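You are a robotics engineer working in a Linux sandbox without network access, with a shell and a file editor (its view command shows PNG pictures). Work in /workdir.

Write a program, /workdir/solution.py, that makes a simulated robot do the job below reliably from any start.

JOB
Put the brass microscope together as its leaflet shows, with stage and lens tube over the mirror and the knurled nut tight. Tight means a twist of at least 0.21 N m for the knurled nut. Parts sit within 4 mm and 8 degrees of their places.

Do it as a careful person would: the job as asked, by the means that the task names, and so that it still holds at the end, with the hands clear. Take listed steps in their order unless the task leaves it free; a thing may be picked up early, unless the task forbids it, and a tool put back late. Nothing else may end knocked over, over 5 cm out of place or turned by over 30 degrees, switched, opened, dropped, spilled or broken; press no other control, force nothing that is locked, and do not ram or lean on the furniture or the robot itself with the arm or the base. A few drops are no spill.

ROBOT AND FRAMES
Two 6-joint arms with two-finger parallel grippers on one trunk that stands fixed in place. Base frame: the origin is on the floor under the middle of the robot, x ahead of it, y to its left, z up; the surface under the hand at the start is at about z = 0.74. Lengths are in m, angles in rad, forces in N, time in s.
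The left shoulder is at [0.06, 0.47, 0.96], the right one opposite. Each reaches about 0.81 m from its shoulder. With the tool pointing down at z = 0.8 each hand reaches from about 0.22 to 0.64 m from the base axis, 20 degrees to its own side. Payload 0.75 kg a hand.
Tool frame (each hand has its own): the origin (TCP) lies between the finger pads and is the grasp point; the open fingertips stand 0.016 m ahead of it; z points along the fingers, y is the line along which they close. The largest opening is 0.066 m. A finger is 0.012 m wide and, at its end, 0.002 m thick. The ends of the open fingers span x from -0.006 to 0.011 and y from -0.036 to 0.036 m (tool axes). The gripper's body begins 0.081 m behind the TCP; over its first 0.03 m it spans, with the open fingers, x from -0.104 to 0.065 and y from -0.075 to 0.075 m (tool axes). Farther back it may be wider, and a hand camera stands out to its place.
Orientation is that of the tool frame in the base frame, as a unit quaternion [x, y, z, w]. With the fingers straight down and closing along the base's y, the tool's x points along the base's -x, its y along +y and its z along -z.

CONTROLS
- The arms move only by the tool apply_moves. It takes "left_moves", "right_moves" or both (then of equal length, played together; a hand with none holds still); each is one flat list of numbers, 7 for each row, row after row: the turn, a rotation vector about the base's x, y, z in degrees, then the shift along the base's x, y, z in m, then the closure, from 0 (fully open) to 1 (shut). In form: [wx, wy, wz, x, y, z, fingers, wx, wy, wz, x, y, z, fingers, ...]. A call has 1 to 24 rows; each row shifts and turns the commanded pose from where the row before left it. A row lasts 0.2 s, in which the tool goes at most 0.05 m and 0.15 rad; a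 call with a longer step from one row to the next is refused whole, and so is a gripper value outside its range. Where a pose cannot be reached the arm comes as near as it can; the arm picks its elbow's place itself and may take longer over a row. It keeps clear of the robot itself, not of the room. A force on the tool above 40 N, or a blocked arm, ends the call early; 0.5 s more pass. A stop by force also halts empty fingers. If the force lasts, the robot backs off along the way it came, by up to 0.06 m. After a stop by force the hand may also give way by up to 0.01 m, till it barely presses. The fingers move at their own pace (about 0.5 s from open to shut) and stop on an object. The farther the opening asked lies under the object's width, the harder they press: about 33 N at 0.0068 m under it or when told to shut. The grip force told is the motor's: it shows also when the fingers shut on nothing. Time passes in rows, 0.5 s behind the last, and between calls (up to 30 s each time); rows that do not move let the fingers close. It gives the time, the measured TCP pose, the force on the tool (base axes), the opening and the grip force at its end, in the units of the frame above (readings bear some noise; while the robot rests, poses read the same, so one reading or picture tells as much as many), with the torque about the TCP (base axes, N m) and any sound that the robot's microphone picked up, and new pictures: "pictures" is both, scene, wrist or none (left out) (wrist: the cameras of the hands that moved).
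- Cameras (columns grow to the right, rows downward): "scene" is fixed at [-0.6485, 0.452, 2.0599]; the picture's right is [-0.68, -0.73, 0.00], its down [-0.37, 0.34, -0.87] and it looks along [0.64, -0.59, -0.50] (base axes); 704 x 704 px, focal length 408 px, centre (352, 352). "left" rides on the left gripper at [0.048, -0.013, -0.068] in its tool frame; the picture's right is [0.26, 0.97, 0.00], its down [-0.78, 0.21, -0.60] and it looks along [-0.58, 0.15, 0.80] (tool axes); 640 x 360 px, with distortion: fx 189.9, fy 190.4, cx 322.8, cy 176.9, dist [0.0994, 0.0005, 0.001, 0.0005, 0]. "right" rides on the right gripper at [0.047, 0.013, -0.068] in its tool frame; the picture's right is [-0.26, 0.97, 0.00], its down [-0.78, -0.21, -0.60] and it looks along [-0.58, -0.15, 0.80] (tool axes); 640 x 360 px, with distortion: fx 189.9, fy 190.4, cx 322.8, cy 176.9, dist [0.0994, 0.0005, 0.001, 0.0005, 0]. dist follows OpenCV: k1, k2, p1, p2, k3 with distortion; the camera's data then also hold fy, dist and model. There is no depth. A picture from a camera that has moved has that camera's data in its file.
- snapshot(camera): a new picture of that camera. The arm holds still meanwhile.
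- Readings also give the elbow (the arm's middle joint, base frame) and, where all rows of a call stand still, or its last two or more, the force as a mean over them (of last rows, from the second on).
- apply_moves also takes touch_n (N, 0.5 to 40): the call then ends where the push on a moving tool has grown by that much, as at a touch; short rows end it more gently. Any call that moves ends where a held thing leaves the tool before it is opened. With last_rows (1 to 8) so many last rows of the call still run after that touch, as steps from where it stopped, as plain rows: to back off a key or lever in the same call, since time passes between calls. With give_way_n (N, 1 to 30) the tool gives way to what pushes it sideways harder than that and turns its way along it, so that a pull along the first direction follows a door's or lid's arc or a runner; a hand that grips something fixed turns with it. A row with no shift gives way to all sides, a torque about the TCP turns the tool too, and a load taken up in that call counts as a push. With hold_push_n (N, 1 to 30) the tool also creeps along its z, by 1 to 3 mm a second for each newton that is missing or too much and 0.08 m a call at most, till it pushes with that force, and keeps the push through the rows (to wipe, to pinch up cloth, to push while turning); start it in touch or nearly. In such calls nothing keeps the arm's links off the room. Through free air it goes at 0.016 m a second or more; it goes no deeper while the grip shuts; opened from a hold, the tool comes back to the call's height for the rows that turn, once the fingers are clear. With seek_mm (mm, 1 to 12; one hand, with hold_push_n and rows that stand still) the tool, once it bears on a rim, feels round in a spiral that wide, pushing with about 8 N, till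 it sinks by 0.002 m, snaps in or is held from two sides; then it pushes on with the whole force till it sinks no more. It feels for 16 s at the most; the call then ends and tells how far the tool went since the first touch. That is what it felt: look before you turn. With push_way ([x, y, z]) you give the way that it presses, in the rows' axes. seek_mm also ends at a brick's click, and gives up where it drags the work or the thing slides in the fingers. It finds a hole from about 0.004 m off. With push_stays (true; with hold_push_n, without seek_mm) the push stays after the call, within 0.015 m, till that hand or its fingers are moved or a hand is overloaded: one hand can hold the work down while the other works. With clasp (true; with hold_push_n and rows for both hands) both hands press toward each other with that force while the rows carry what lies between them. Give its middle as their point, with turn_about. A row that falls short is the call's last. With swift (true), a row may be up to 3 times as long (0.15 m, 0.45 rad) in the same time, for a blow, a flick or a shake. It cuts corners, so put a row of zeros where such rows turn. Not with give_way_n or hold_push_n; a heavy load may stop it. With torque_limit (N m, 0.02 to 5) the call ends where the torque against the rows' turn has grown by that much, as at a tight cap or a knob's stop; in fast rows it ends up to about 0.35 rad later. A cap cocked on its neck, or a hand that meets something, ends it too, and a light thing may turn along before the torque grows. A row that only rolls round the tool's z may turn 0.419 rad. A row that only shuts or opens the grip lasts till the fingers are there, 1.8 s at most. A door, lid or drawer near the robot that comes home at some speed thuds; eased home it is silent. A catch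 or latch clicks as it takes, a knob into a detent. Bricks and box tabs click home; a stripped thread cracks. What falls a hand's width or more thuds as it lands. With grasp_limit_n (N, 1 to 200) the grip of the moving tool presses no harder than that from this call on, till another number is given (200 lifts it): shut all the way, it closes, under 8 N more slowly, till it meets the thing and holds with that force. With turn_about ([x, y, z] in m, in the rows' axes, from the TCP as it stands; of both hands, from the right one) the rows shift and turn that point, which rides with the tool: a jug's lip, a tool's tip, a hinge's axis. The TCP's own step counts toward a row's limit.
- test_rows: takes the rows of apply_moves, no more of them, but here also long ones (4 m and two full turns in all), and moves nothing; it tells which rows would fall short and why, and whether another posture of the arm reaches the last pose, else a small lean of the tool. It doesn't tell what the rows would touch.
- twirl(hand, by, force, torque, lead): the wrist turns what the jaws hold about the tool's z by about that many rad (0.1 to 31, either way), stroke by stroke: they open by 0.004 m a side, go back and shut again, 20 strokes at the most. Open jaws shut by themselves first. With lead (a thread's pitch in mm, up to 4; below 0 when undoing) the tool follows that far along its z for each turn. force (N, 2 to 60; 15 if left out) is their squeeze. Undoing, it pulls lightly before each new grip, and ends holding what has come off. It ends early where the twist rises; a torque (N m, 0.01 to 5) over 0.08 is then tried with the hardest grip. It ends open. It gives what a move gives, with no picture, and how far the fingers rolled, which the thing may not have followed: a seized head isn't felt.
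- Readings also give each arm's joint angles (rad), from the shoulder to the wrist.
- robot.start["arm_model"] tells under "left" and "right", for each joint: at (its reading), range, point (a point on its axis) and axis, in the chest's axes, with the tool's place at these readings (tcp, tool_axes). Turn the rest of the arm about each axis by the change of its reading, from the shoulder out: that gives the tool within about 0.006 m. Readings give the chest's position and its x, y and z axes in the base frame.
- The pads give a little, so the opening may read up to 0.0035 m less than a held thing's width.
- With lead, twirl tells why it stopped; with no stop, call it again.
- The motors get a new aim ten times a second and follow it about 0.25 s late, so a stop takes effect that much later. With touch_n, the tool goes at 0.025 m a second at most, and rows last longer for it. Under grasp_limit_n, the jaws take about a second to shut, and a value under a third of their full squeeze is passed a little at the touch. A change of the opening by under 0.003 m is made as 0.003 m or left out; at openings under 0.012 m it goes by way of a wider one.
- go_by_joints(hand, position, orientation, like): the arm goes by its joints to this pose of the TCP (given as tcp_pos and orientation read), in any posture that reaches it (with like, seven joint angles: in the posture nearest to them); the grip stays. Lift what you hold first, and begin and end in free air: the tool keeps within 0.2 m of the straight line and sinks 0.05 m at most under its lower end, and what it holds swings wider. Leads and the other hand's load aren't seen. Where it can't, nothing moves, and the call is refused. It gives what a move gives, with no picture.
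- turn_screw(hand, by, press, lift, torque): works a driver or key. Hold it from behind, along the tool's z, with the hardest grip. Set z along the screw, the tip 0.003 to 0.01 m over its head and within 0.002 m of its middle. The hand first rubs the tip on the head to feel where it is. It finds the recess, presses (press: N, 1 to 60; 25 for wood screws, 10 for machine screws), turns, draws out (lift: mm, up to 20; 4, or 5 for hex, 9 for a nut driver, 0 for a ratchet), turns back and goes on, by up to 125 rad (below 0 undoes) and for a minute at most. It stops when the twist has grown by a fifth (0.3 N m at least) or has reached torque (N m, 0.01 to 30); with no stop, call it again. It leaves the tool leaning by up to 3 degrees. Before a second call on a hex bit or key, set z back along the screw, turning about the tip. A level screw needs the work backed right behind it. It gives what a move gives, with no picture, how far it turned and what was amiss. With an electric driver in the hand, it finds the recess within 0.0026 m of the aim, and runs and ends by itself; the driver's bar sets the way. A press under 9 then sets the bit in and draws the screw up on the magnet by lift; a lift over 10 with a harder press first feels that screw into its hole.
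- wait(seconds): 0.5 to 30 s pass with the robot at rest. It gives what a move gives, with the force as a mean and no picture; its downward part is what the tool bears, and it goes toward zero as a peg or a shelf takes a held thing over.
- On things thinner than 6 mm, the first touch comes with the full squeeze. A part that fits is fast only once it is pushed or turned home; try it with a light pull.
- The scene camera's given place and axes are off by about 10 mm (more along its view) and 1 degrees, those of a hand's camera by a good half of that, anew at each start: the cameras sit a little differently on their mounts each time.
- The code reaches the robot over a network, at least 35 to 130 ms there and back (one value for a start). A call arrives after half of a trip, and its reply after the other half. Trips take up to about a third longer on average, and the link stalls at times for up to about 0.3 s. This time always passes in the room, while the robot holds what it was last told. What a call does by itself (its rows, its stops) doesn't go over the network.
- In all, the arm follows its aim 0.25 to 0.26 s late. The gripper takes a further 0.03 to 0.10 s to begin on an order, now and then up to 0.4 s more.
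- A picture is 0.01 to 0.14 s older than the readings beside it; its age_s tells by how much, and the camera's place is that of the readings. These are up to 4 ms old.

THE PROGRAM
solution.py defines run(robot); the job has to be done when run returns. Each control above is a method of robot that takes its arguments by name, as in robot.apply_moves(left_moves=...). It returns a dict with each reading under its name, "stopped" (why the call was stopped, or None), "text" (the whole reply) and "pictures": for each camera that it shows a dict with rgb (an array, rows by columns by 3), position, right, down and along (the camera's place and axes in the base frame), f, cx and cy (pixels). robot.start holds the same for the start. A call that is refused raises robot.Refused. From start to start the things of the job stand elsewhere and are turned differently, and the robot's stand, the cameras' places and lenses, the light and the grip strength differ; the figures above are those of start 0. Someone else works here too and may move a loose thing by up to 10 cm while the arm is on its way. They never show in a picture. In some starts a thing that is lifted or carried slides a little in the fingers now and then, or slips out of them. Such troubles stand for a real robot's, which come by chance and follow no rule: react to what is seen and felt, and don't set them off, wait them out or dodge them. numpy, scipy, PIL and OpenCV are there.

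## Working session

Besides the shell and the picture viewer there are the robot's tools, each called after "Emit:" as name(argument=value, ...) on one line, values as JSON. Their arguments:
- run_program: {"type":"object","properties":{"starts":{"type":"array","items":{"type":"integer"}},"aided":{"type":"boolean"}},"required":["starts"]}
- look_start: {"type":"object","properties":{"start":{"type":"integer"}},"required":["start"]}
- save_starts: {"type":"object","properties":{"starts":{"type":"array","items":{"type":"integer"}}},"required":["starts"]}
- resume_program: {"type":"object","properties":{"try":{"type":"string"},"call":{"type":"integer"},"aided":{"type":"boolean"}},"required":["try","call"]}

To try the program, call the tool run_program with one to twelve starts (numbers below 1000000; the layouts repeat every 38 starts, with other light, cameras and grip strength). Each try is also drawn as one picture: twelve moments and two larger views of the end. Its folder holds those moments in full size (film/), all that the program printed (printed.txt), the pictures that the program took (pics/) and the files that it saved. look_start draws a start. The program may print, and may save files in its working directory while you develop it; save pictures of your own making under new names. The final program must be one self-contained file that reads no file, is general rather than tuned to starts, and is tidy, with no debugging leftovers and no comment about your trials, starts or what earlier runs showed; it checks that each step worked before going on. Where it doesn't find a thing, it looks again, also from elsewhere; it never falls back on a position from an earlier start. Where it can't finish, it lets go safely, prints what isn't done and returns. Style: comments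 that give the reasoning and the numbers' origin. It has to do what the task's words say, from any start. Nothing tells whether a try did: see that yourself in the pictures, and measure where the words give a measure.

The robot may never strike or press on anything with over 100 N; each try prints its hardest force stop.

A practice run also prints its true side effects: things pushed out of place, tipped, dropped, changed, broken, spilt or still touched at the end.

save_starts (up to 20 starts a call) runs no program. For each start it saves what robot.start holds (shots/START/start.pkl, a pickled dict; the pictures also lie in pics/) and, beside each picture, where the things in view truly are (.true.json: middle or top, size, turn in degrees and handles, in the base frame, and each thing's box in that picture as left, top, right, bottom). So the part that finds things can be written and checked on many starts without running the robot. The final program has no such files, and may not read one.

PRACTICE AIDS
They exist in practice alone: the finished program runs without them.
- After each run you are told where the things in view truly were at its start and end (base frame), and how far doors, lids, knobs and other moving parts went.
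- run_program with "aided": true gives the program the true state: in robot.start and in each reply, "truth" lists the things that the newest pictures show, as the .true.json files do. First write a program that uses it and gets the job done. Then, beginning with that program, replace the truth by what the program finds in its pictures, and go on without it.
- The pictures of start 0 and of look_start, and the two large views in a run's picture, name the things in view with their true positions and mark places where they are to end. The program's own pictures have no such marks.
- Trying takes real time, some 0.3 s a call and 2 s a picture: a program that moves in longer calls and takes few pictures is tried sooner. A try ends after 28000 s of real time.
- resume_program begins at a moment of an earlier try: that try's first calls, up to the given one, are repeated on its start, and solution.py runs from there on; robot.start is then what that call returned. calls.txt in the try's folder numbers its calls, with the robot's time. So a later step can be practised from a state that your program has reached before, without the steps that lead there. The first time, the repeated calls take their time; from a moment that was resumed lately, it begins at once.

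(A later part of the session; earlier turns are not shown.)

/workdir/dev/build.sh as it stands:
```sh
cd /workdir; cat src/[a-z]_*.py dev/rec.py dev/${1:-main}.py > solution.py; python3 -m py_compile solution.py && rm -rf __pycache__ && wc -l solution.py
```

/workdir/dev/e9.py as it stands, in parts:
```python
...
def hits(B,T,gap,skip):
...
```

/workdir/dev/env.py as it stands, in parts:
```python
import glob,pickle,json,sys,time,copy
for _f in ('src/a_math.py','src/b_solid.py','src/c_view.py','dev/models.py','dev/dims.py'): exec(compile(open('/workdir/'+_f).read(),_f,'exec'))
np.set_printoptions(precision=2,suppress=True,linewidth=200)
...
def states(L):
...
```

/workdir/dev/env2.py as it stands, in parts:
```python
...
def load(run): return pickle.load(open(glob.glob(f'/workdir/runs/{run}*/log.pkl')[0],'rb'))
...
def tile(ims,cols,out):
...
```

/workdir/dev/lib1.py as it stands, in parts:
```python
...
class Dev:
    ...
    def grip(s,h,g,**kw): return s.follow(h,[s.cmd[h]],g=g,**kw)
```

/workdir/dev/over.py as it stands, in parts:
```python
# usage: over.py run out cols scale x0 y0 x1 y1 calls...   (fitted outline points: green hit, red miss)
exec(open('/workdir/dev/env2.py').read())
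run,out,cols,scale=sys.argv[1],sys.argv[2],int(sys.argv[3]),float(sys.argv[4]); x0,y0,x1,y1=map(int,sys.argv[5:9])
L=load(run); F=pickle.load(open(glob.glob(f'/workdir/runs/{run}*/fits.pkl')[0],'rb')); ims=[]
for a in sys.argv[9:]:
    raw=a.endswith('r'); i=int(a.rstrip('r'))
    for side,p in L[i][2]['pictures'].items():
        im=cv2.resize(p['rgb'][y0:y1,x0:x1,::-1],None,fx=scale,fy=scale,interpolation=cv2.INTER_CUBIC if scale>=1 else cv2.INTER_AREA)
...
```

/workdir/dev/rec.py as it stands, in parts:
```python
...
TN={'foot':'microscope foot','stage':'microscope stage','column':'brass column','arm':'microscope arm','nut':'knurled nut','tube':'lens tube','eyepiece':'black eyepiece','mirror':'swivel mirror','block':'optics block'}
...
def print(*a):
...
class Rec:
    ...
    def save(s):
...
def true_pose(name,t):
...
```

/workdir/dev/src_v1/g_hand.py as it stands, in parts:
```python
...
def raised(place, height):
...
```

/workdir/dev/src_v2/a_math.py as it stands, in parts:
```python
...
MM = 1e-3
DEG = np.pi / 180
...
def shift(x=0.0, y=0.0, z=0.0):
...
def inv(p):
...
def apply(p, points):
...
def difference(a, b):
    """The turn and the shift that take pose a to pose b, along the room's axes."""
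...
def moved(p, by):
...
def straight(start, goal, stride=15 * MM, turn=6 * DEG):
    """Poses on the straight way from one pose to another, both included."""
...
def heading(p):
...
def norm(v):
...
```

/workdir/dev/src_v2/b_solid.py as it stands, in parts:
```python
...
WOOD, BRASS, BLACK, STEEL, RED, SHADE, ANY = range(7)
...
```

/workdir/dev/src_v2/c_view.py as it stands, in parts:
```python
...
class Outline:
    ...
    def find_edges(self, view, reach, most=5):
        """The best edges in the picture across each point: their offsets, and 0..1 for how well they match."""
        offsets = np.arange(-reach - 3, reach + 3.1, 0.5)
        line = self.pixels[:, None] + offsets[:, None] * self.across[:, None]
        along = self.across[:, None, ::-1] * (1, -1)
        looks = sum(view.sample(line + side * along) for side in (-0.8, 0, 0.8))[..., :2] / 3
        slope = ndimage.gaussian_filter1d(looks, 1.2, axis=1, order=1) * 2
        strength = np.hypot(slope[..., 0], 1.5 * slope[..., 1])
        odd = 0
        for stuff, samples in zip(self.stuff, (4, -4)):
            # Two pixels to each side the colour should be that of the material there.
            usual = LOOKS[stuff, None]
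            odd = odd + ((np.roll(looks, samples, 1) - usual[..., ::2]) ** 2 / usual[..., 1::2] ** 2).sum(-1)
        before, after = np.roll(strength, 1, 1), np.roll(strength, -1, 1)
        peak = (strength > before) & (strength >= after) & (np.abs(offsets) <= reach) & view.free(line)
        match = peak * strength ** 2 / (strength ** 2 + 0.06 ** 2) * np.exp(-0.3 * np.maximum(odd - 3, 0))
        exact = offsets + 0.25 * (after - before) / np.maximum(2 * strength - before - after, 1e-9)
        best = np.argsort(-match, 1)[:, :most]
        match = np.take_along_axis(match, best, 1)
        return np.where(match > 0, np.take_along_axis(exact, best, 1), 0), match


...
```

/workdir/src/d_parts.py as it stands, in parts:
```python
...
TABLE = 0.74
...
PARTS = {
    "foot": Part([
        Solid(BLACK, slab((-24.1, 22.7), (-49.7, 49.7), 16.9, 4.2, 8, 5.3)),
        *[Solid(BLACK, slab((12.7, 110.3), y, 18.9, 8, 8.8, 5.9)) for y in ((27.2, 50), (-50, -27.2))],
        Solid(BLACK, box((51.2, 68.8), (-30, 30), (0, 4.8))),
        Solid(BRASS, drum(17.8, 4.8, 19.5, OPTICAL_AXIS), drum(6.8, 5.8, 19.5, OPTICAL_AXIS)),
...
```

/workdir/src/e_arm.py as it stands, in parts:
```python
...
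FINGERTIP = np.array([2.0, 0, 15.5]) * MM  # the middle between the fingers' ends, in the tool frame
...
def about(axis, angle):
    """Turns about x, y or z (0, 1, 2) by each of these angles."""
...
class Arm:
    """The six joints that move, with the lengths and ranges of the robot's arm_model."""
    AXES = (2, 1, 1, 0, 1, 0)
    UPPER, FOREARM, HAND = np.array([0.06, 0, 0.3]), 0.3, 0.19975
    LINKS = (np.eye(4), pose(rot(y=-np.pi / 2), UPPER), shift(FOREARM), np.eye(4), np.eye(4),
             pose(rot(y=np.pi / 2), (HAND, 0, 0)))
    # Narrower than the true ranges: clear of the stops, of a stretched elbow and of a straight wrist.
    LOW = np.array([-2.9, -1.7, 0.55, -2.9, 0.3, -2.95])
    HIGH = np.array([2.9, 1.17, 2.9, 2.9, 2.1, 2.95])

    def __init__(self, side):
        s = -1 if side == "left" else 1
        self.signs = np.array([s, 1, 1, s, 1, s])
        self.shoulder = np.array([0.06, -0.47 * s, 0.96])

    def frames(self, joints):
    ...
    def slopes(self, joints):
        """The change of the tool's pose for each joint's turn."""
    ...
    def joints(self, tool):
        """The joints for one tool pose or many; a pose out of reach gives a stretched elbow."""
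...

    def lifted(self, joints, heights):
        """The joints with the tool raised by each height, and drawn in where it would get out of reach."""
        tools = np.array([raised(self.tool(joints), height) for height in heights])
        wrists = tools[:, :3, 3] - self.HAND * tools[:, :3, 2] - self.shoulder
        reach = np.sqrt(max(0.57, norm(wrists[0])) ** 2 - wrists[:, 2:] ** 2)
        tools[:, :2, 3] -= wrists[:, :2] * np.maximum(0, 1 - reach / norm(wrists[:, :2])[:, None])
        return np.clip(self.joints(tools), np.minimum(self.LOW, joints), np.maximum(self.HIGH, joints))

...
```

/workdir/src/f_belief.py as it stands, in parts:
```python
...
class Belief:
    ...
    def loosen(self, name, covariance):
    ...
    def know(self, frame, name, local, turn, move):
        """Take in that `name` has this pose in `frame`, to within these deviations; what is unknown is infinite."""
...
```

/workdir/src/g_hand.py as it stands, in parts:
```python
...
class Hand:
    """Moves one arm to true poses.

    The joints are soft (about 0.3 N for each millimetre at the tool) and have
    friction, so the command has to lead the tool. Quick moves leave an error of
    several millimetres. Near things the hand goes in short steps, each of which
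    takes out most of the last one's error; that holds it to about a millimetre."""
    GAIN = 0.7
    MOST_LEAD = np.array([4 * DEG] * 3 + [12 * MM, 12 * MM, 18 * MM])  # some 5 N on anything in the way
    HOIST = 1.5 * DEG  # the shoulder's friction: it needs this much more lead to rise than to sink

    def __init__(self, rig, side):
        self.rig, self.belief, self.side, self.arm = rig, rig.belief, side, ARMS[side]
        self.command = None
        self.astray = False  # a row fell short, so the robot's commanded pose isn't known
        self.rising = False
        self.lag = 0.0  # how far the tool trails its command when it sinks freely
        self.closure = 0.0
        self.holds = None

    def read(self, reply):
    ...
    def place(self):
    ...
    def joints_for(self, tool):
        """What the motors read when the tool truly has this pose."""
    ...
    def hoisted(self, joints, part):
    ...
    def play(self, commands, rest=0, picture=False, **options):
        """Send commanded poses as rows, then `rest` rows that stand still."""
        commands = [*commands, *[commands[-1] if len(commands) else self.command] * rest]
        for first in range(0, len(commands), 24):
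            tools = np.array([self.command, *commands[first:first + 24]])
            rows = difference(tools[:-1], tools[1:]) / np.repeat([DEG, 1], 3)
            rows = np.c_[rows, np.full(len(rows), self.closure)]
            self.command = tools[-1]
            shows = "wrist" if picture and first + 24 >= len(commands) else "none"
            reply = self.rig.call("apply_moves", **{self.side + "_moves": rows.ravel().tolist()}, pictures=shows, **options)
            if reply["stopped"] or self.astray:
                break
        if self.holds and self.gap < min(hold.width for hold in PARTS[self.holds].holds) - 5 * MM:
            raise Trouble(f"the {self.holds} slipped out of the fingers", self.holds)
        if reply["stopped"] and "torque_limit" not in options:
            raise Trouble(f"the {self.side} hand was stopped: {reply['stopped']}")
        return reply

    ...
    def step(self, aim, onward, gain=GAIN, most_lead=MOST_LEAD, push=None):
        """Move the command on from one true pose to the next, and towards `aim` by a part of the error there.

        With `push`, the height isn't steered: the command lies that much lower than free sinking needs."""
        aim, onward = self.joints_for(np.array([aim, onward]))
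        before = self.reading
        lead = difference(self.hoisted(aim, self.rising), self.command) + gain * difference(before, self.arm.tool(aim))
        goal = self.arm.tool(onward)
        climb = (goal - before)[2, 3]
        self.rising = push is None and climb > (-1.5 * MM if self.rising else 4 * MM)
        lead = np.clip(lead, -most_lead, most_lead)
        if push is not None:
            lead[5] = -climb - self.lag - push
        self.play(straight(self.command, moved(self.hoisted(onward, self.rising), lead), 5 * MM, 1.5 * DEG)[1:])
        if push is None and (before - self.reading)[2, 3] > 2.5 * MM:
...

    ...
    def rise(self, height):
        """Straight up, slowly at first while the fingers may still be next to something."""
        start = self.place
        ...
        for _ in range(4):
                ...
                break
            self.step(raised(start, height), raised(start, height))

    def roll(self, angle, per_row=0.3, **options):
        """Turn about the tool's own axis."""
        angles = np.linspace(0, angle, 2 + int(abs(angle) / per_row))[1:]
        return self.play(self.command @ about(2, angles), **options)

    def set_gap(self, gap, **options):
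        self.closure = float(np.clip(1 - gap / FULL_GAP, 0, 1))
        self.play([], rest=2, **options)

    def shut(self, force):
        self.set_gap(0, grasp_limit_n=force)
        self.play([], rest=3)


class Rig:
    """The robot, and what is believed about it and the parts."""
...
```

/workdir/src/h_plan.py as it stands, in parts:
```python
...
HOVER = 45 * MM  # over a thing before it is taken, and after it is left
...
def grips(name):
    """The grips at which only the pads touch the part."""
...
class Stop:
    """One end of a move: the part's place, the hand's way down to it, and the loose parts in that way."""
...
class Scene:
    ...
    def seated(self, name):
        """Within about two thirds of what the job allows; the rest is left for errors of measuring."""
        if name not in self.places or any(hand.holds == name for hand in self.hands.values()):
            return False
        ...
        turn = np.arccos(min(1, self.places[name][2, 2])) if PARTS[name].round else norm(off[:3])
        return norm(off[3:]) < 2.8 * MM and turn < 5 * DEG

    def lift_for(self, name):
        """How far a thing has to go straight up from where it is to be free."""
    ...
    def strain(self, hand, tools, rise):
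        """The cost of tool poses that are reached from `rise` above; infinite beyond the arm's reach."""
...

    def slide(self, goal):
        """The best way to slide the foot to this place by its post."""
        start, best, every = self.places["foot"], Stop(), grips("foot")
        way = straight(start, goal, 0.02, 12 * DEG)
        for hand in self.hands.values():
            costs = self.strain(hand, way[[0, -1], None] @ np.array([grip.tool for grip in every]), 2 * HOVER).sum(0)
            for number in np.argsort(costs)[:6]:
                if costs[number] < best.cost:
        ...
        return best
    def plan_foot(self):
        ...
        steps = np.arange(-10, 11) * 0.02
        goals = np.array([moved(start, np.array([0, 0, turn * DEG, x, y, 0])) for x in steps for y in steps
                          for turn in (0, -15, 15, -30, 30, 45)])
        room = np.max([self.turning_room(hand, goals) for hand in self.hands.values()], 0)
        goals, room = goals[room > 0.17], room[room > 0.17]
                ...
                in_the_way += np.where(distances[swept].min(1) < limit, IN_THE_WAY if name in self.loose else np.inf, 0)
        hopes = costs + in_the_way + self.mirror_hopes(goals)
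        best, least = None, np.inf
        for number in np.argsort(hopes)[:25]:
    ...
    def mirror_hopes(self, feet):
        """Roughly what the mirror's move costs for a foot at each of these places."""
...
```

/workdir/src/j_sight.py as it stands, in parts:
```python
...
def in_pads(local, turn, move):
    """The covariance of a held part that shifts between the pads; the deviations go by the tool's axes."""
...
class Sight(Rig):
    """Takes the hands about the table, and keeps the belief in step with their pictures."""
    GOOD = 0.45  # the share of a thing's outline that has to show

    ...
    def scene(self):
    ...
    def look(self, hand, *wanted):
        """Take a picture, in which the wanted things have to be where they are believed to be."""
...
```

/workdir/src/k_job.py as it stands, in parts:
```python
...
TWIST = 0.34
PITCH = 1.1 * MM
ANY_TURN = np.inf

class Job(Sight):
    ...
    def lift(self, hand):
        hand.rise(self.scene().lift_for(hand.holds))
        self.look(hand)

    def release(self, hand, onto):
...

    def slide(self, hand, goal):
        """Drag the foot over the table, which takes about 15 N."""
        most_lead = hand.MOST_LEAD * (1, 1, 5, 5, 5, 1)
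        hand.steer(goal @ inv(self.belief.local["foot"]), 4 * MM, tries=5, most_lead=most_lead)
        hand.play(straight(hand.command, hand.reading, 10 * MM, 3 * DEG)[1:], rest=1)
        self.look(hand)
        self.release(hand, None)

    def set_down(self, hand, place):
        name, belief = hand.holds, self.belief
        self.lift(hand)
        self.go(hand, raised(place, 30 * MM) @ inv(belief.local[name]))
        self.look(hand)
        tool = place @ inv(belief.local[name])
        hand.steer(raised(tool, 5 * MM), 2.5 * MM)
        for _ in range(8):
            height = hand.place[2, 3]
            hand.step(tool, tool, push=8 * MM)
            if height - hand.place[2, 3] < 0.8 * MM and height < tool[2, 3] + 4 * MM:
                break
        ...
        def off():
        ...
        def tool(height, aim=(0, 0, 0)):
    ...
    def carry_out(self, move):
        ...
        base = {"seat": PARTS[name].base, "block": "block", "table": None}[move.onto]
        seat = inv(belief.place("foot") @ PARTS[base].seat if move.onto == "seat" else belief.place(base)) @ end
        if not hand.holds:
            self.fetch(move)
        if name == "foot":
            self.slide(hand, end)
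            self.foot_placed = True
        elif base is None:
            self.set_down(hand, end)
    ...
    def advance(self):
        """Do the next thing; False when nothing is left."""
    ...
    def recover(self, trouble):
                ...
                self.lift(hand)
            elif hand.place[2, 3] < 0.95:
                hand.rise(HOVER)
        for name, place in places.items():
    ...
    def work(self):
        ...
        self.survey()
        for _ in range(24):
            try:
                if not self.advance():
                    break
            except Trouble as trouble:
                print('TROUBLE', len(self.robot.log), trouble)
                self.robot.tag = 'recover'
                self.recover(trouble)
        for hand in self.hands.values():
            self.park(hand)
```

Emit:
resume_program(try="015_start9", call=59, aided=true)

```text
start 9: the program crashed; ended at 134 s after 5 calls; force stops 0; side effects: none; picture: runs/016_start9/film.png
truly, at the start (base frame, m): swivel mirror middle [0.341, 0.02, 0.784], turned -101.0 degrees; microscope stage middle [0.471, 0.344, 0.749], turned -142.0 degrees; brass column middle [0.347, 0.241, 0.757], turned -155.0 degrees; microscope arm middle [0.639, 0.229, 0.752], turned -106.0 degrees; lens tube middle [0.537, 0.014, 0.795], turned 31.0 degrees; black eyepiece middle [0.478, 0.223, 0.756], turned 6.0 degrees; knurled nut middle [0.324, -0.152, 0.747], turned 75.0 degrees; optics block middle [0.392, -0.005, 0.757], turned -116.0 degrees; microscope foot middle [0.513, 0.135, 0.814], turned -90.0 degrees; green plug middle [0.319, -0.257, 0.747], turned 0.0 degrees; yellow plug middle [0.369, -0.302, 0.747], turned 0.0 degrees; red plug middle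 [0.474, -0.247, 0.747], turned 0.0 degrees; blue plug middle [0.424, -0.307, 0.747], turned 0.0 degrees
truly, at the end (base frame, m): swivel mirror middle [0.341, 0.02, 0.784], turned -101.0 degrees; microscope stage middle [0.471, 0.344, 0.749], turned -142.0 degrees; brass column middle [0.347, 0.241, 0.757], turned -155.0 degrees; microscope arm middle [0.639, 0.229, 0.752], turned -106.0 degrees; lens tube middle [0.537, 0.014, 0.795], turned 31.0 degrees; black eyepiece middle [0.478, 0.223, 0.756], turned 6.0 degrees; knurled nut middle [0.324, -0.152, 0.747], turned 75.0 degrees; microscope foot middle [0.499, 0.146, 0.814], turned -88.0 degrees; optics block middle [0.392, -0.005, 0.757], turned -116.0 degrees; microscope leaflet middle [0.831, 0.113, 0.873], turned -86.0 degrees; yellow plug middle [0.369, -0.302, 0.747], turned 0.0 degrees; green plug middle [0.319, -0.257, 0.747], turned 0.0 degrees; red plug middle [0.474, -0.247, 0.747], turned 0.0 degrees; telegraph set middle [0.622, -0.515, 0.813], turned -90.0 degrees
Traceback (most recent call last):
  File "solution.py", line 1793, in run
    r=h.play(list(straight(h.command,cs[0],0.02)[1:])+cs[1:],rest=1)
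  File "solution.py", line 853, in play
    raise Trouble(f"the {self.side} hand was stopped: {reply['stopped']}")
<run_path>.Trouble: the left hand was stopped: stopped in row 4 (left hand): the held thing left the tool; the commanded pose is now the measured one
```

```bash
cd /workdir; export OMP_NUM_THREADS=1 OPENBLAS_NUM_THREADS=1; cat runs/016_start9/dbg.txt; cat runs/016_start9/calls.txt | tail -8; cat > dev/e11.py <<'E'
def run(robot):
    R=Rec(robot); rig=Rig(R); h=rig.hands['left']; h.closure=1.0
    K=np.array([75,170,150,65,100,25.])
    def foot():
        h.play([],rest=1,picture=True); t=R.T[TN['foot']]; return true_pose('foot',t)
    F0=foot(); T0=h.reading.copy(); C0=h.command.copy(); print(T0)
    d=np.array([-0.85,0.5,0]); gone=0
    try:
      for dist,pace in ((0.0,0.005),(0.005,0.005),(0.005,0.005),(0.005,0.005),(0.01,0.005),(0.01,0.005),(0.02,0.005)):
        cs=[]
        for s in np.arange(0,dist+1e-6,pace):
            T=moved(T0,np.r_[0,0,0,d*(gone+s)]); q=h.arm.joints(T)
            tau=h.arm.slopes(q).T@np.r_[0,0,0,T[:3,:3].T@d*11]
            cs.append(h.arm.tool(q+tau/K))
        gone+=dist
        r=h.play(list(straight(h.command,cs[0],0.01)[1:])+cs[1:],rest=1)
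        F=foot()
        print('tool',difference(T0,h.reading)*U,'foot',difference(F0,F)*U,h.gap,'F',r['left_ft_force'],r['left_gripper_force'])
    except Trouble as e: print(e)
    R.save()
E
sh dev/build.sh e11
```

```text
end [  0.29   0.53  -0.46 -30.    12.9   -1.2 ] F [11.0, -9.3, 6.9] [0.29, 0.21, 0.03]
tool [  0.3    0.46  -0.49 -29.8   12.8   -1.2 ] foot [  0.     0.     1.   -14.01  11.75   0.  ] 0.0
   STOP 5 apply_moves stopped in row 4 (left hand): the held thing left the tool; the commanded pose is now the measured one []
57 126.1 s apply_moves
58 127.2 s apply_moves
59 128.0 s apply_moves
60 128.7 s apply_moves
61 130.5 s apply_moves
62 131.2 s apply_moves
63 131.9 s apply_moves
64 133.6 s apply_moves
1798 solution.py
```

Emit:
resume_program(try="015_start9", call=59, aided=true)

```text
start 9: the program ran to its end; ended at 143 s after 15 calls; force stops 0; side effects: ms foot is still touched; picture: runs/017_start9/film.png
truly, at the start (base frame, m): swivel mirror middle [0.341, 0.02, 0.784], turned -101.0 degrees; microscope stage middle [0.471, 0.344, 0.749], turned -142.0 degrees; brass column middle [0.347, 0.241, 0.757], turned -155.0 degrees; microscope arm middle [0.639, 0.229, 0.752], turned -106.0 degrees; lens tube middle [0.537, 0.014, 0.795], turned 31.0 degrees; black eyepiece middle [0.478, 0.223, 0.756], turned 6.0 degrees; knurled nut middle [0.324, -0.152, 0.747], turned 75.0 degrees; optics block middle [0.392, -0.005, 0.757], turned -116.0 degrees; microscope foot middle [0.513, 0.135, 0.814], turned -90.0 degrees; green plug middle [0.319, -0.257, 0.747], turned 0.0 degrees; yellow plug middle [0.369, -0.302, 0.747], turned 0.0 degrees; red plug middle [0.474, -0.247, 0.747], turned 0.0 degrees; blue plug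 middle [0.424, -0.307, 0.747], turned 0.0 degrees
truly, at the end (base frame, m): swivel mirror middle [0.341, 0.02, 0.784], turned -101.0 degrees; microscope stage middle [0.471, 0.344, 0.749], turned -142.0 degrees; brass column middle [0.347, 0.241, 0.757], turned -155.0 degrees; microscope arm middle [0.639, 0.229, 0.752], turned -106.0 degrees; lens tube middle [0.537, 0.014, 0.795], turned 31.0 degrees; black eyepiece middle [0.478, 0.223, 0.756], turned 6.0 degrees; knurled nut middle [0.324, -0.152, 0.747], turned 75.0 degrees; microscope foot middle [0.476, 0.16, 0.814], turned -90.0 degrees; optics block middle [0.392, -0.005, 0.757], turned -116.0 degrees; microscope leaflet middle [0.831, 0.113, 0.873], turned -86.0 degrees; yellow plug middle [0.369, -0.302, 0.747], turned 0.0 degrees; green plug middle [0.319, -0.257, 0.747], turned 0.0 degrees; red plug middle [0.474, -0.247, 0.747], turned 0.0 degrees; telegraph set middle [0.622, -0.515, 0.813], turned -90.0 degrees
```

Emit:
resume_program(try="015_start9", call=96, aided=true)

```text
start 9: the program ran to its end; ended at 200 s after 15 calls; force stops 0; side effects: ms foot is still touched; picture: runs/018_start9/film.png
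truly, at the start (base frame, m): swivel mirror middle [0.341, 0.02, 0.784], turned -101.0 degrees; microscope stage middle [0.471, 0.344, 0.749], turned -142.0 degrees; brass column middle [0.347, 0.241, 0.757], turned -155.0 degrees; microscope arm middle [0.639, 0.229, 0.752], turned -106.0 degrees; lens tube middle [0.537, 0.014, 0.795], turned 31.0 degrees; black eyepiece middle [0.478, 0.223, 0.756], turned 6.0 degrees; knurled nut middle [0.324, -0.152, 0.747], turned 75.0 degrees; optics block middle [0.392, -0.005, 0.757], turned -116.0 degrees; microscope foot middle [0.513, 0.135, 0.814], turned -90.0 degrees; green plug middle [0.319, -0.257, 0.747], turned 0.0 degrees; yellow plug middle [0.369, -0.302, 0.747], turned 0.0 degrees; red plug middle [0.474, -0.247, 0.747], turned 0.0 degrees; blue plug middle [0.424, -0.307, 0.747], turned 0.0 degrees
truly, at the end (base frame, m): swivel mirror middle [0.341, 0.02, 0.784], turned -101.0 degrees; microscope stage middle [0.471, 0.344, 0.749], turned -142.0 degrees; brass column middle [0.347, 0.241, 0.757], turned -155.0 degrees; microscope arm middle [0.639, 0.229, 0.752], turned -106.0 degrees; lens tube middle [0.537, 0.014, 0.795], turned 31.0 degrees; black eyepiece middle [0.476, 0.232, 0.757], turned 1.0 degrees; knurled nut middle [0.324, -0.152, 0.747], turned 75.0 degrees; microscope foot middle [0.443, 0.17, 0.814], turned -86.0 degrees; optics block middle [0.392, -0.005, 0.757], turned -116.0 degrees; yellow plug middle [0.369, -0.302, 0.747], turned 0.0 degrees; green plug middle [0.319, -0.257, 0.747], turned 0.0 degrees; microscope leaflet middle [0.831, 0.113, 0.873], turned -86.0 degrees; red plug middle [0.474, -0.247, 0.747], turned 0.0 degrees; telegraph set middle [0.622, -0.515, 0.813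], turned -90.0 degrees
```

```bash
cd /workdir; cat runs/017*/dbg.txt runs/018*/dbg.txt
```

```text
[[-0.96  0.03  0.26  0.55]
 [ 0.02  1.   -0.01  0.13]
 [-0.26 -0.   -0.96  0.82]
 [ 0.    0.    0.    1.  ]]
tool [-0.01 -0.29 -0.06 -0.1   0.1   0.  ] foot [0. 0. 0. 0. 0. 0.] 0.012 F [13.5, -8.2, 6.7] 27.7
tool [-0.31 -0.52  0.33 -2.8   2.4   0.1 ] foot [ 0.    0.    1.   -3.01  1.75  0.  ] 0.012 F [12.0, -6.8, 3.8] 27.8
tool [-0.21 -0.17  0.37 -5.3   3.7   0.3 ] foot [ 0.    0.    1.   -5.01  3.75  0.  ] 0.0117 F [16.1, -10.2, 4.7] 28.2
tool [-0.39 -0.19  0.39 -9.5   6.4   0.2 ] foot [ 0.    0.    1.   -9.01  5.75  0.  ] 0.0117 F [15.8, -10.0, 5.5] 27.8
tool [ -0.41  -0.23   0.31 -18.6   11.5    0.4 ] foot [  0.   0.   0. -17.  11.   0.] 0.0117 F [16.3, -10.7, 5.0] 28.1
tool [ -0.41  -0.13   0.15 -27.6   16.4    0.2 ] foot [  0.   0.   0. -24.  16.   0.] 0.0117 F [15.6, -10.1, 4.3] 28.0
tool [ -0.45  -0.24   0.08 -44.9   25.8    0.2 ] foot [  0.   0.   0. -37.  25.   0.] 0.0117 F [14.9, -9.9, 5.4] 27.8
[[-1.   -0.02  0.1   0.52]
 [-0.02  1.   -0.02  0.14]
 [-0.09 -0.02 -1.    0.83]
 [ 0.    0.    0.    1.  ]]
tool [-0.   0.  -0.  -0.2  0.   0. ] foot [0. 0. 0. 0. 0. 0.] 0.0117 F [9.2, -6.4, 7.5] 27.8
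tool [ 0.03 -0.25  0.05 -3.3   1.8   0.  ] foot [ 0.  0.  0. -2.  2.  0.] 0.0117 F [15.8, -11.2, 6.5] 27.6
tool [-0.02 -0.28  0.12 -6.7   4.3  -0.5 ] foot [ 0.  0.  0. -5.  4.  0.] 0.0117 F [16.1, -11.3, 7.3] 27.8
tool [ -0.04  -0.27   0.01 -11.7    6.9   -0.7 ] foot [ 0.  0.  0. -9.  7.  0.] 0.0117 F [15.9, -11.7, 6.2] 27.9
tool [  0.03  -0.11  -0.07 -19.9   11.8   -2.2 ] foot [  0.   0.   0. -16.  12.   0.] 0.0117 F [15.3, -10.8, 4.6] 27.9
tool [  0.23   0.23  -0.09 -29.5   17.3   -4.5 ] foot [  0.   0.   0. -22.  17.   0.] 0.0117 F [15.3, -10.9, 4.7] 28.0
tool [  0.44   0.27  -0.14 -47.4   29.1   -5.1 ] foot [  0.     0.     1.   -35.05  28.75   0.  ] 0.0101 F [13.8, -9.2, 3.2] 27.8
```

```bash
cd /workdir; export OMP_NUM_THREADS=1 OPENBLAS_NUM_THREADS=1; cat > dev/crop.py <<'E'
# usage: crop.py out name max run...   crops round the fitted outline of one thing, raw and with hits
exec(open('/workdir/dev/env2.py').read())
out,name,most=sys.argv[1],sys.argv[2],int(sys.argv[3]); items=[]
for run in sys.argv[4:]:
    L=load(run); F=pickle.load(open(glob.glob(f'/workdir/runs/{run}*/fits.pkl')[0],'rb')); seen={}
    for n,s,nm,px,hit,score,sur,extra in F:
        if nm==name and not extra and len(px)>60: seen[n]=(L[n][2]['pictures'][s]['rgb'],px,hit,score,n,run)
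    items+=list(seen.values())
items.sort(key=lambda i:i[3]); items=[items[int(k)] for k in np.linspace(0,len(items)-1,min(most,len(items)))]
ims=[]
for rgb,px,hit,score,n,run in items:
    c=(px.min(0)+px.max(0))/2; h=(px.max(0)-px.min(0)).max()/2+8; k=250/(2*h)
    M=np.array([[k,0,125-k*c[0]],[0,k,125-k*c[1]]]); im=cv2.warpAffine(rgb[...,::-1].copy(),M,(250,250),flags=cv2.INTER_CUBIC); o=im.copy()
    for p,hh in zip(px@M[:,:2].T+M[:,2],hit): cv2.circle(o,(int(p[0]),int(p[1])),1,(0,255,0) if hh>0.4 else (0,0,255),-1)
    cv2.putText(im,f'{run[-3:]} {n} {score:.2f}',(3,14),0,0.5,(0,255,255),1); ims+=[im,o]
tile(ims,6,out)
E
python3 dev/crop.py pics/o.png mirror 15 015_start2 015_start9
```

```text
(no output)
```

View /workdir/pics/o.png

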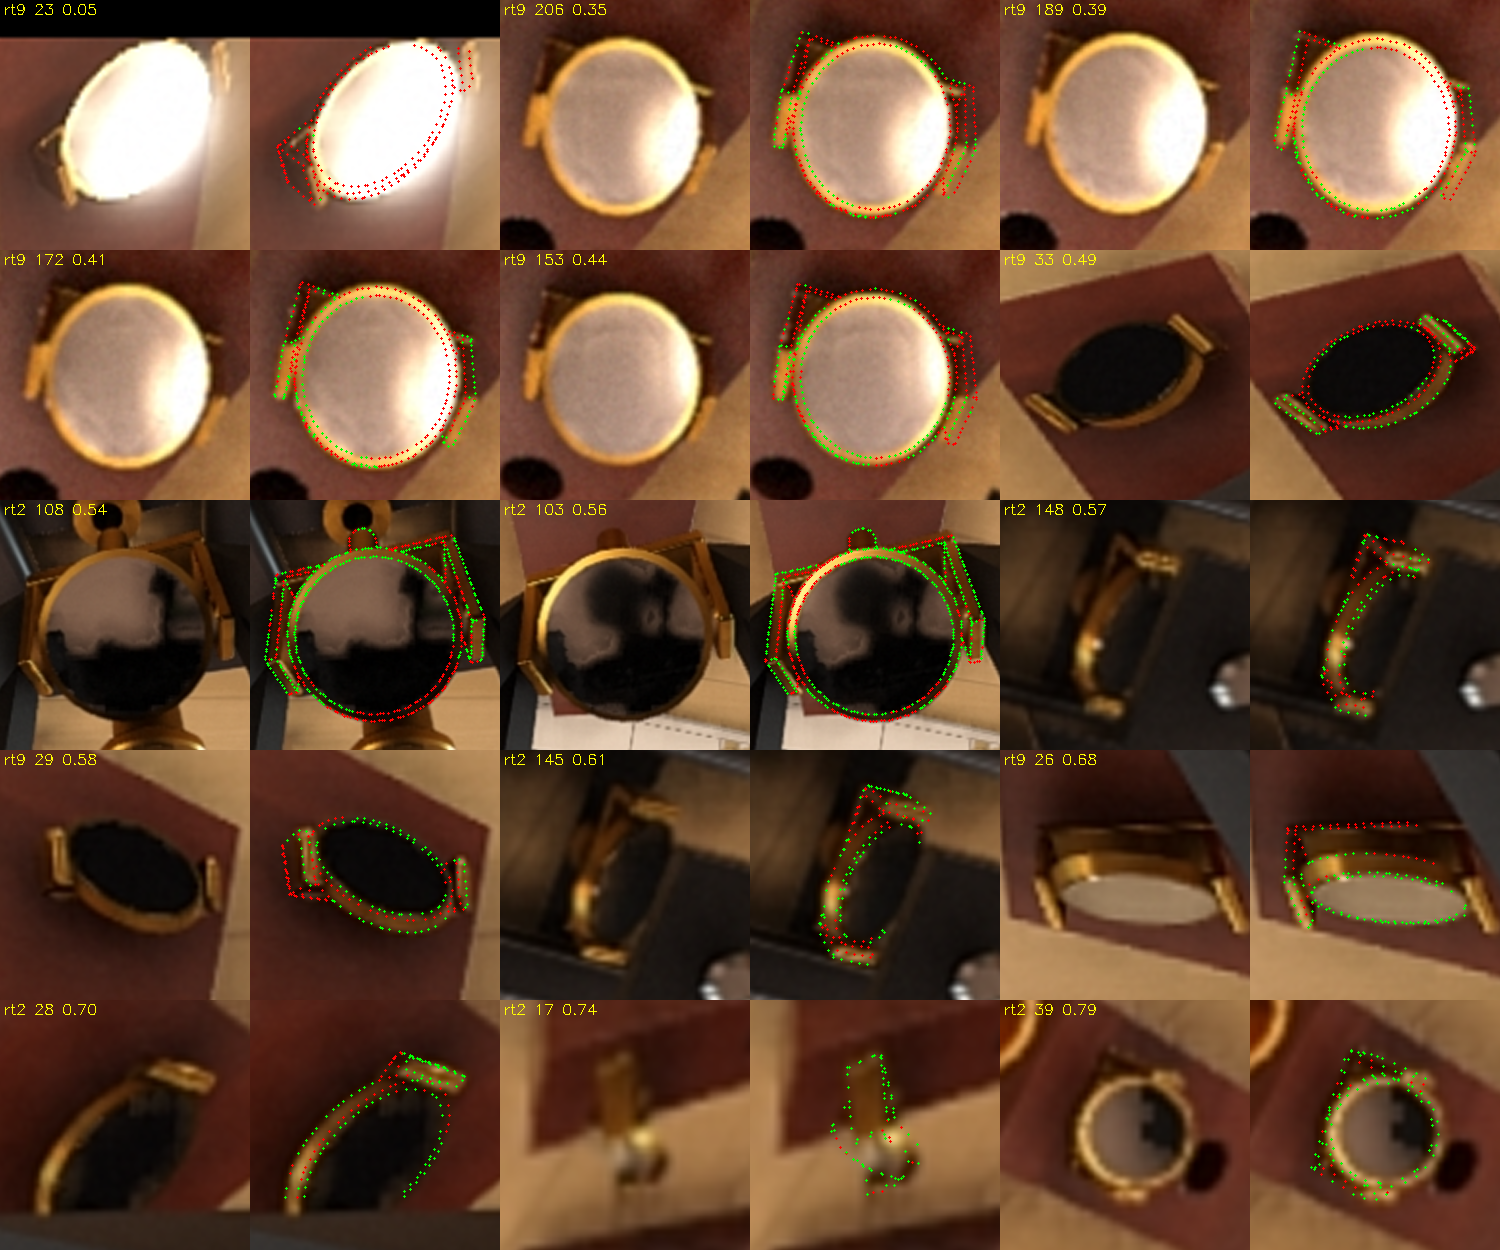

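```bash
cd /workdir; export OMP_NUM_THREADS=1 OPENBLAS_NUM_THREADS=1; rm -rf dev/src_v3; cp -r src dev/src_v3; python3 - <<'E'
def sub(f,a,b,n=1):
    s=open(f).read(); assert s.count(a)>=1,(f,a); assert n==0 or s.count(a)==n,(f,a,s.count(a)); open(f,'w').write(s.replace(a,b))
# arm
sub('src/e_arm.py','''    # Narrower than the true ranges: clear of the stops, of a stretched elbow and of a straight wrist.
''','''    STOPS = np.array([[-3.04, -1.8, 0.33, -3.04, -1.8, -3.04], [3.04, 1.21, 3.09, 3.04, 2.19, 3.04]])
    # For planning: clear of the stops, of a stretched elbow and of a straight wrist.
''')
sub('src/e_arm.py','''    def lifted(self, joints, heights):''','''    def within_reach(self, tools):
        return self.tool(np.clip(self.joints(tools), *self.STOPS))

    def lifted(self, joints, heights):''')
# hand
sub('src/g_hand.py','''            tools = np.array([self.command, *commands[first:first + 24]])
''','''            tools = np.array([self.command, *self.arm.within_reach(np.array(commands[first:first + 24]))])
''')
sub('src/g_hand.py','''    HOIST = 1.5 * DEG ''','''    STIFFNESS = np.array([75, 170, 150, 65, 100, 25])  # N m per rad, from the forces read at a known lead
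    HOIST = 1.5 * DEG ''')
sub('src/g_hand.py','''        self.rising = False
        self.lag = 0.0 ''','''        self.rising = False
        self.low = False  # the fingers, or what they hold, may be next to something
        self.lag = 0.0 ''')
sub('src/g_hand.py','''        before = self.reading
        lead = difference(self.hoisted(aim''','''        before, self.low = self.reading, True
        lead = difference(self.hoisted(aim''')
sub('src/g_hand.py','''            self.step(raised(start, height), raised(start, height))

''','''            self.step(raised(start, height), raised(start, height))
        self.low = False

    def drag(self, goal, force):
        """Pull something heavy up to 30 mm towards a true pose; each joint leads by its share of the force."""
        way = straight(self.place, goal, 5 * MM, 1.5 * DEG)[:7]
        pull = force * (goal - self.place)[:3, 3] / norm((goal - self.place)[:3, 3])
        lead = difference(self.reading, self.command)
        commands = [self.command]
        for tool, joints in zip(way, self.joints_for(way)):
            torques = self.arm.slopes(joints)[3:].T @ tool[:3, :3].T @ pull
            commands += [*straight(commands[-1], moved(self.arm.tool(joints + torques / self.STIFFNESS), lead), 8 * MM)[1:]]
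        self.play(commands[1:], rest=1)
        self.play(straight(self.command, moved(self.reading, lead), 10 * MM)[1:])

''')
# plan
sub('src/h_plan.py','''        """Within about two thirds of what the job allows; the rest is left for errors of measuring."""
''','''        """A little within the job's 4 mm and 8 degrees; till the nut is tight, the parts under it droop."""
''')
sub('src/h_plan.py','norm(off[3:]) < 2.8 * MM and turn < 5 * DEG','norm(off[3:]) < 3.4 * MM and turn < 6.5 * DEG')
sub('src/h_plan.py','''    def slide(self, goal):
        """The best way to slide the foot to this place by its post."""
        start, best, every = self.places["foot"], Stop(), grips("foot")
        way = straight(start, goal, 0.02, 12 * DEG)
        for hand in self.hands.values():
            costs = self.strain(hand, way[[0, -1], None] @ np.array([grip.tool for grip in every]), 2 * HOVER).sum(0)
''','''    def slipping(self, goals):
        """For each place and each grip on the post, the cost of the pull that friction alone has to carry.

        That is about as much as the pads can hold on steel, so they had better push with their faces."""
        by = (goals - self.places["foot"])[..., None, :3, 3]
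        along = np.array([self.places["foot"][:3, :3] @ grip.tool[:3, 1] for grip in grips("foot")])
        return 80 * np.maximum(0, norm(np.cross(by, along)) - 0.45 * norm(by))

    def slide(self, goal):
        """The best way to slide the foot to this place by its post."""
        start, best, every = self.places["foot"], Stop(), grips("foot")
        way = straight(start, goal, 0.02, 12 * DEG)
        for hand in self.hands.values():
            costs = self.strain(hand, way[[0, -1], None] @ np.array([grip.tool for grip in every]), 2 * HOVER).sum(0)
            costs += self.slipping(goal)
''')
sub('src/h_plan.py','''        goals = np.array([moved(start, np.array([0, 0, turn * DEG, x, y, 0])) for x in steps for y in steps
                          for turn in (0, -15, 15, -30, 30, 45)])
''','''        # The grip on the post can only turn the foot while it slides.
        goals = np.array([moved(start, np.array([0, 0, turn * DEG, x, y, 0])) for x in steps for y in steps
                          for turn in (0, -15, 15, -30, 30) if abs(turn) * 3 * MM <= np.hypot(x, y)])
''')
sub('src/h_plan.py','''        hopes = costs + in_the_way + self.mirror_hopes(goals)
''','''        tools = start @ np.array([grip.tool for grip in grips("foot")])
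        taking = np.min([self.strain(hand, tools, 2 * HOVER) for hand in self.hands.values()], 0)
        sliding = np.where(norm(whole) > 1e-6, (self.slipping(goals) + 1.5 * taking).min(1), 0)
        hopes = costs + in_the_way + sliding + self.mirror_hopes(goals)
''')
# job
s=open('src/k_job.py').read()
a=s.index('    def slide(self'); b=s.index('    def set_down')
s=s[:a]+'''    def slide(self, hand, goal):
        """Drag the foot over the table bit by bit, as long as the post stays between the pads."""
        belief, force = self.belief, DRAG
        for _ in range(12):
            before = belief.place("foot")
            hand.drag(goal @ inv(belief.local["foot"]), force)
            belief.loosen("foot", in_pads(belief.local["foot"], (1, 1, 2), (2, 0.3, 2)))
            belief.know(None, "foot", belief.place("foot") @ shift(z=TABLE - belief.place("foot")[2, 3]), ANY_TURN, (np.inf, np.inf, MM))
            self.look(hand)
            left, gone = (norm((belief.place("foot") - place)[:2, 3]) for place in (goal, before))
            crept = norm(apply(inv(belief.local["foot"]), FINGERTIP - (0, 0, PARTS["foot"].holds[0].depth))[:2])
            print('   drag', len(self.robot.log), f'left {left*1000:.1f} gone {gone*1000:.1f} crept {crept*1000:.1f} force {force}', self.robot.T[TN['foot']]['centre'], self.robot.T[TN['foot']]['yaw'])
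            if left < 8 * MM or crept > 4.5 * MM:
                break
            if gone < 0.6 * min(left + gone, 25 * MM):
                force = min(force + 3, 2 * DRAG)
        self.release(hand, None)

'''+s[b:]
open('src/k_job.py','w').write(s)
sub('src/k_job.py','''PITCH = 1.1 * MM
''','''PITCH = 1.2 * MM
DRAG = 11  # N, the foot's friction on the table
''')
sub('src/k_job.py','''        hand.rise(self.scene().lift_for(hand.holds))
        self.look(hand)
''','''        if hand.low:
            hand.rise(self.scene().lift_for(hand.holds))
            self.look(hand)
''')
sub('src/k_job.py','''        seat = inv(belief.place("foot") @ PARTS[base].seat if move.onto == "seat" else belief.place(base)) @ end
''','''        seat = inv(belief.place(base)) @ end
        if move.onto == "seat":
            seat = shift(*(PARTS[name].seat - PARTS[base].seat)[:3, 3]) @ about(2, heading(seat))
''')
sub('src/k_job.py','''            self.slide(hand, end)
            self.foot_placed = True
''','''            self.slide(hand, end)
''')
sub('src/k_job.py','''            elif hand.place[2, 3] < 0.95:
''','''            elif hand.low:
''')
sub('src/k_job.py','''        for _ in range(24):
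            try:
                if not self.advance():
                    break
            except Trouble as trouble:
                print('TROUBLE', len(self.robot.log), trouble)
                self.robot.tag = 'recover'
                self.recover(trouble)
''','''        last, troubles = None, 0
        for _ in range(40):
            try:
                if last:
                    self.robot.tag = 'recover'
                    self.recover(last)
                    last = None
                if not self.advance():
                    break
            except Trouble as trouble:
                print('TROUBLE', len(self.robot.log), trouble)
                last, troubles = trouble, troubles + 1
                if troubles > 6: break
''')
sub('src/j_sight.py','GOOD = 0.45','GOOD = 0.4')
sub('src/c_view.py','''            odd = odd + ((np.roll(looks, samples, 1) - usual[..., ::2]) ** 2 / usual[..., 1::2] ** 2).sum(-1)
''','''            off = (np.roll(looks, samples, 1) - usual[..., ::2]) / usual[..., 1::2]
            off[stuff == BRASS, :, 0] = np.minimum(off, off / 2)[stuff == BRASS, :, 0]  # it glints
            odd = odd + (off ** 2).sum(-1)
''')
E
cat > dev/main.py <<'E'

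def run(robot):
    import traceback
    R=Rec(robot); job=Job(R); R.states=[]
    fit0=job.fit
    def fit(view,name,*a):
        f=fit0(view,name,*a)
        if f.count>0: R.fits.append((len(R.log)-1,view.side,name,f.outline.pixels.astype(np.float32),f.hits.astype(np.float32),f.score,f.surprise,bool(a)))
        return f
    job.fit=fit
    reg0=job.register
    def register(view,*a):
        out=reg0(view,*a); b=job.belief
        R.states.append((len(R.log)-1,view.side,view.gap,{n:b.place(n) for n in b.parent},dict(b.parent),out,dict(R.T)))
        return out
    job.register=register
    t0=time.process_time()
    try: job.work(); print('DONE',len(R.log),'cpu',time.process_time()-t0)
    except SystemExit as e: print('EXIT',e)
    except Exception: print(traceback.format_exc())
    finally: R.save(); pickle.dump(R.states,open('states.pkl','wb'))
E
cat dev/plansim.py; sh dev/build.sh
```

```text
exec(open('/workdir/dev/env2.py').read())
def truth_of(s):
    T={}
    for c in ('scene','left','right'):
        for t in json.load(open(f'/workdir/shots/{s}/pics/000_{c}.true.json'))['things']: T[t['name']]=t
    return T
class Fake:
    def __init__(s,start): s.start=start
def world(s):
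    T=truth_of(s); P={n:true_pose(n,T[TN[n]]) for n in PARTS if TN[n] in T}
    if np.dot(P['block'][:3,0],P['mirror'][:3,3]-P['block'][:3,3])<0: P['block']=P['block']@about(2,np.pi)
    F=P['foot']@shift(0.043)
    g=CORNER+CELL*np.stack(np.meshgrid(*[np.arange(n) for n in CELLS],indexing='ij'),-1)
    loc=apply(inv(F),np.dstack([g,np.full(g.shape[:2],TABLE)]))
    table=(loc[...,0]<0.235)&(loc[...,0]>-0.19)&(loc[...,1]>-0.285)&(loc[...,1]<0.37)
    cl=[apply(F,(-0.2-0.36*z,y,z)) for y in np.arange(-0.21,0.22,0.01) for z in np.arange(0,0.27,0.01)]
    cl+=[apply(F,(x,0.385,z)) for x in np.arange(-0.17,-0.04,0.01) for z in np.arange(0,0.15,0.01)]
    return P,np.array(cl),table

def simulate(s,seed=0):
    t0=time.time(); rig=Rig(Fake(shot(s))); P,cl,table=world(s); out=[]; foot_ok=False
    rng=np.random.default_rng(seed*100+s)
    for n in ORDER:
        if n not in P or (seed and n!='mirror' and rng.random()<0.3):
            base=P.get(n,pose(None,(0.35,P['foot'][1,3]-0.2,TABLE)))
            for k in range(100):
                T=shift(*rng.uniform(-0.07,0.07,2))@base@about(2,rng.uniform(-1,1)); pts=apply(T,PARTS[n].points)
                if table[cells_of(pts)].all() and distance_map(np.vstack([cl]+[apply(P[o],PARTS[o].points) for o in P if o!=n]))[cells_of(pts)].min()>0.015: P[n]=T; break
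    try:
      for k in range(25):
        S=Scene(rig.hands,dict(P),cl,table)
        m=None
        if not foot_ok:
            m=S.plan_foot()
            if m is None: foot_ok=True
        if m is None:
            n=next((n for n in ORDER if not S.seated(n)),None)
            if n is None: break
            m=S.plan(n)
            if m is None: out.append('NOPLAN '+n); P[n]=S.seat_of(n); continue
        want=m; m=S.with_foresight(m)
        if m is None: out.append(f'BLOCKED {want.name} by {want.blockers}'); break
        d=difference(P[m.name],m.end.place); P[m.name]=m.end.place; final=m.name!='foot' and Scene(rig.hands,P,cl,table).seated(m.name); T=m.end.place@m.grip.tool
        out.append(f"{m.hand.side[0].upper()}:{m.name[:3]}{'' if final or m.name=='foot' else '>'+m.onto}{'' if m.grip.firm else '~'}/{lean_of(T)/DEG:.0f}{'^' if T[2,0]>0.01 else ''}"+(f'({d[3]*100:.0f},{d[4]*100:.0f},{d[2]/DEG:.0f})' if m.name=='foot' else ''))
        if m.name=='foot': foot_ok=True
      else: out.append('LOOP')
    except Trouble as e: out.append('TROUBLE '+str(e))
    print(s,f'{time.time()-t0:.0f}s',' '.join(out),flush=True)
if __name__=='__main__':
    for a in sys.argv[1:]: simulate(*map(int,a.split('.')))
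1851 solution.py
```

```bash
cd /workdir; export OMP_NUM_THREADS=1 OPENBLAS_NUM_THREADS=1; sed -i "/if m.name=='foot': foot_ok=True/d" dev/plansim.py; sed -i "s|{d\[2\]/DEG:.0f})'|{d[2]/DEG:.0f},ax{abs(T[0,1]):.1f})'|" dev/plansim.py; (timeout 560 python3 dev/plansim.py $(seq 0 2 37) > /tmp/p0.txt 2>&1 &  timeout 560 python3 dev/plansim.py $(seq 1 2 37) > /tmp/p1.txt 2>&1; wait); sort -n /tmp/p0.txt /tmp/p1.txt
```

```text
                           ~~~~~~~~^^^^^^^^^^^^^^^^^^^^^^^^
                           ~~~~~~~~^^^^^^^^^^^^^^^^^^^^^^^^
    for a in sys.argv[1:]: simulate(*map(int,a.split('.')))
    for a in sys.argv[1:]: simulate(*map(int,a.split('.')))
    print(s,f'{time.time()-t0:.0f}s',' '.join(out),flush=True)
    print(s,f'{time.time()-t0:.0f}s',' '.join(out),flush=True)
    ~~~~~^^^^^^^^^^^^^^^^^^^^^^^^^^^^^^^^^^^^^^^^^^^^^^^^^^^^^
    ~~~~~^^^^^^^^^^^^^^^^^^^^^^^^^^^^^^^^^^^^^^^^^^^^^^^^^^^^^
  File "/workdir/dev/plansim.py", line 47, in simulate
  File "/workdir/dev/plansim.py", line 47, in simulate
  File "/workdir/dev/plansim.py", line 49, in <module>
  File "/workdir/dev/plansim.py", line 49, in <module>
Traceback (most recent call last):
Traceback (most recent call last):
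TypeError: print() got an unexpected keyword argument 'flush'
TypeError: print() got an unexpected keyword argument 'flush'
```

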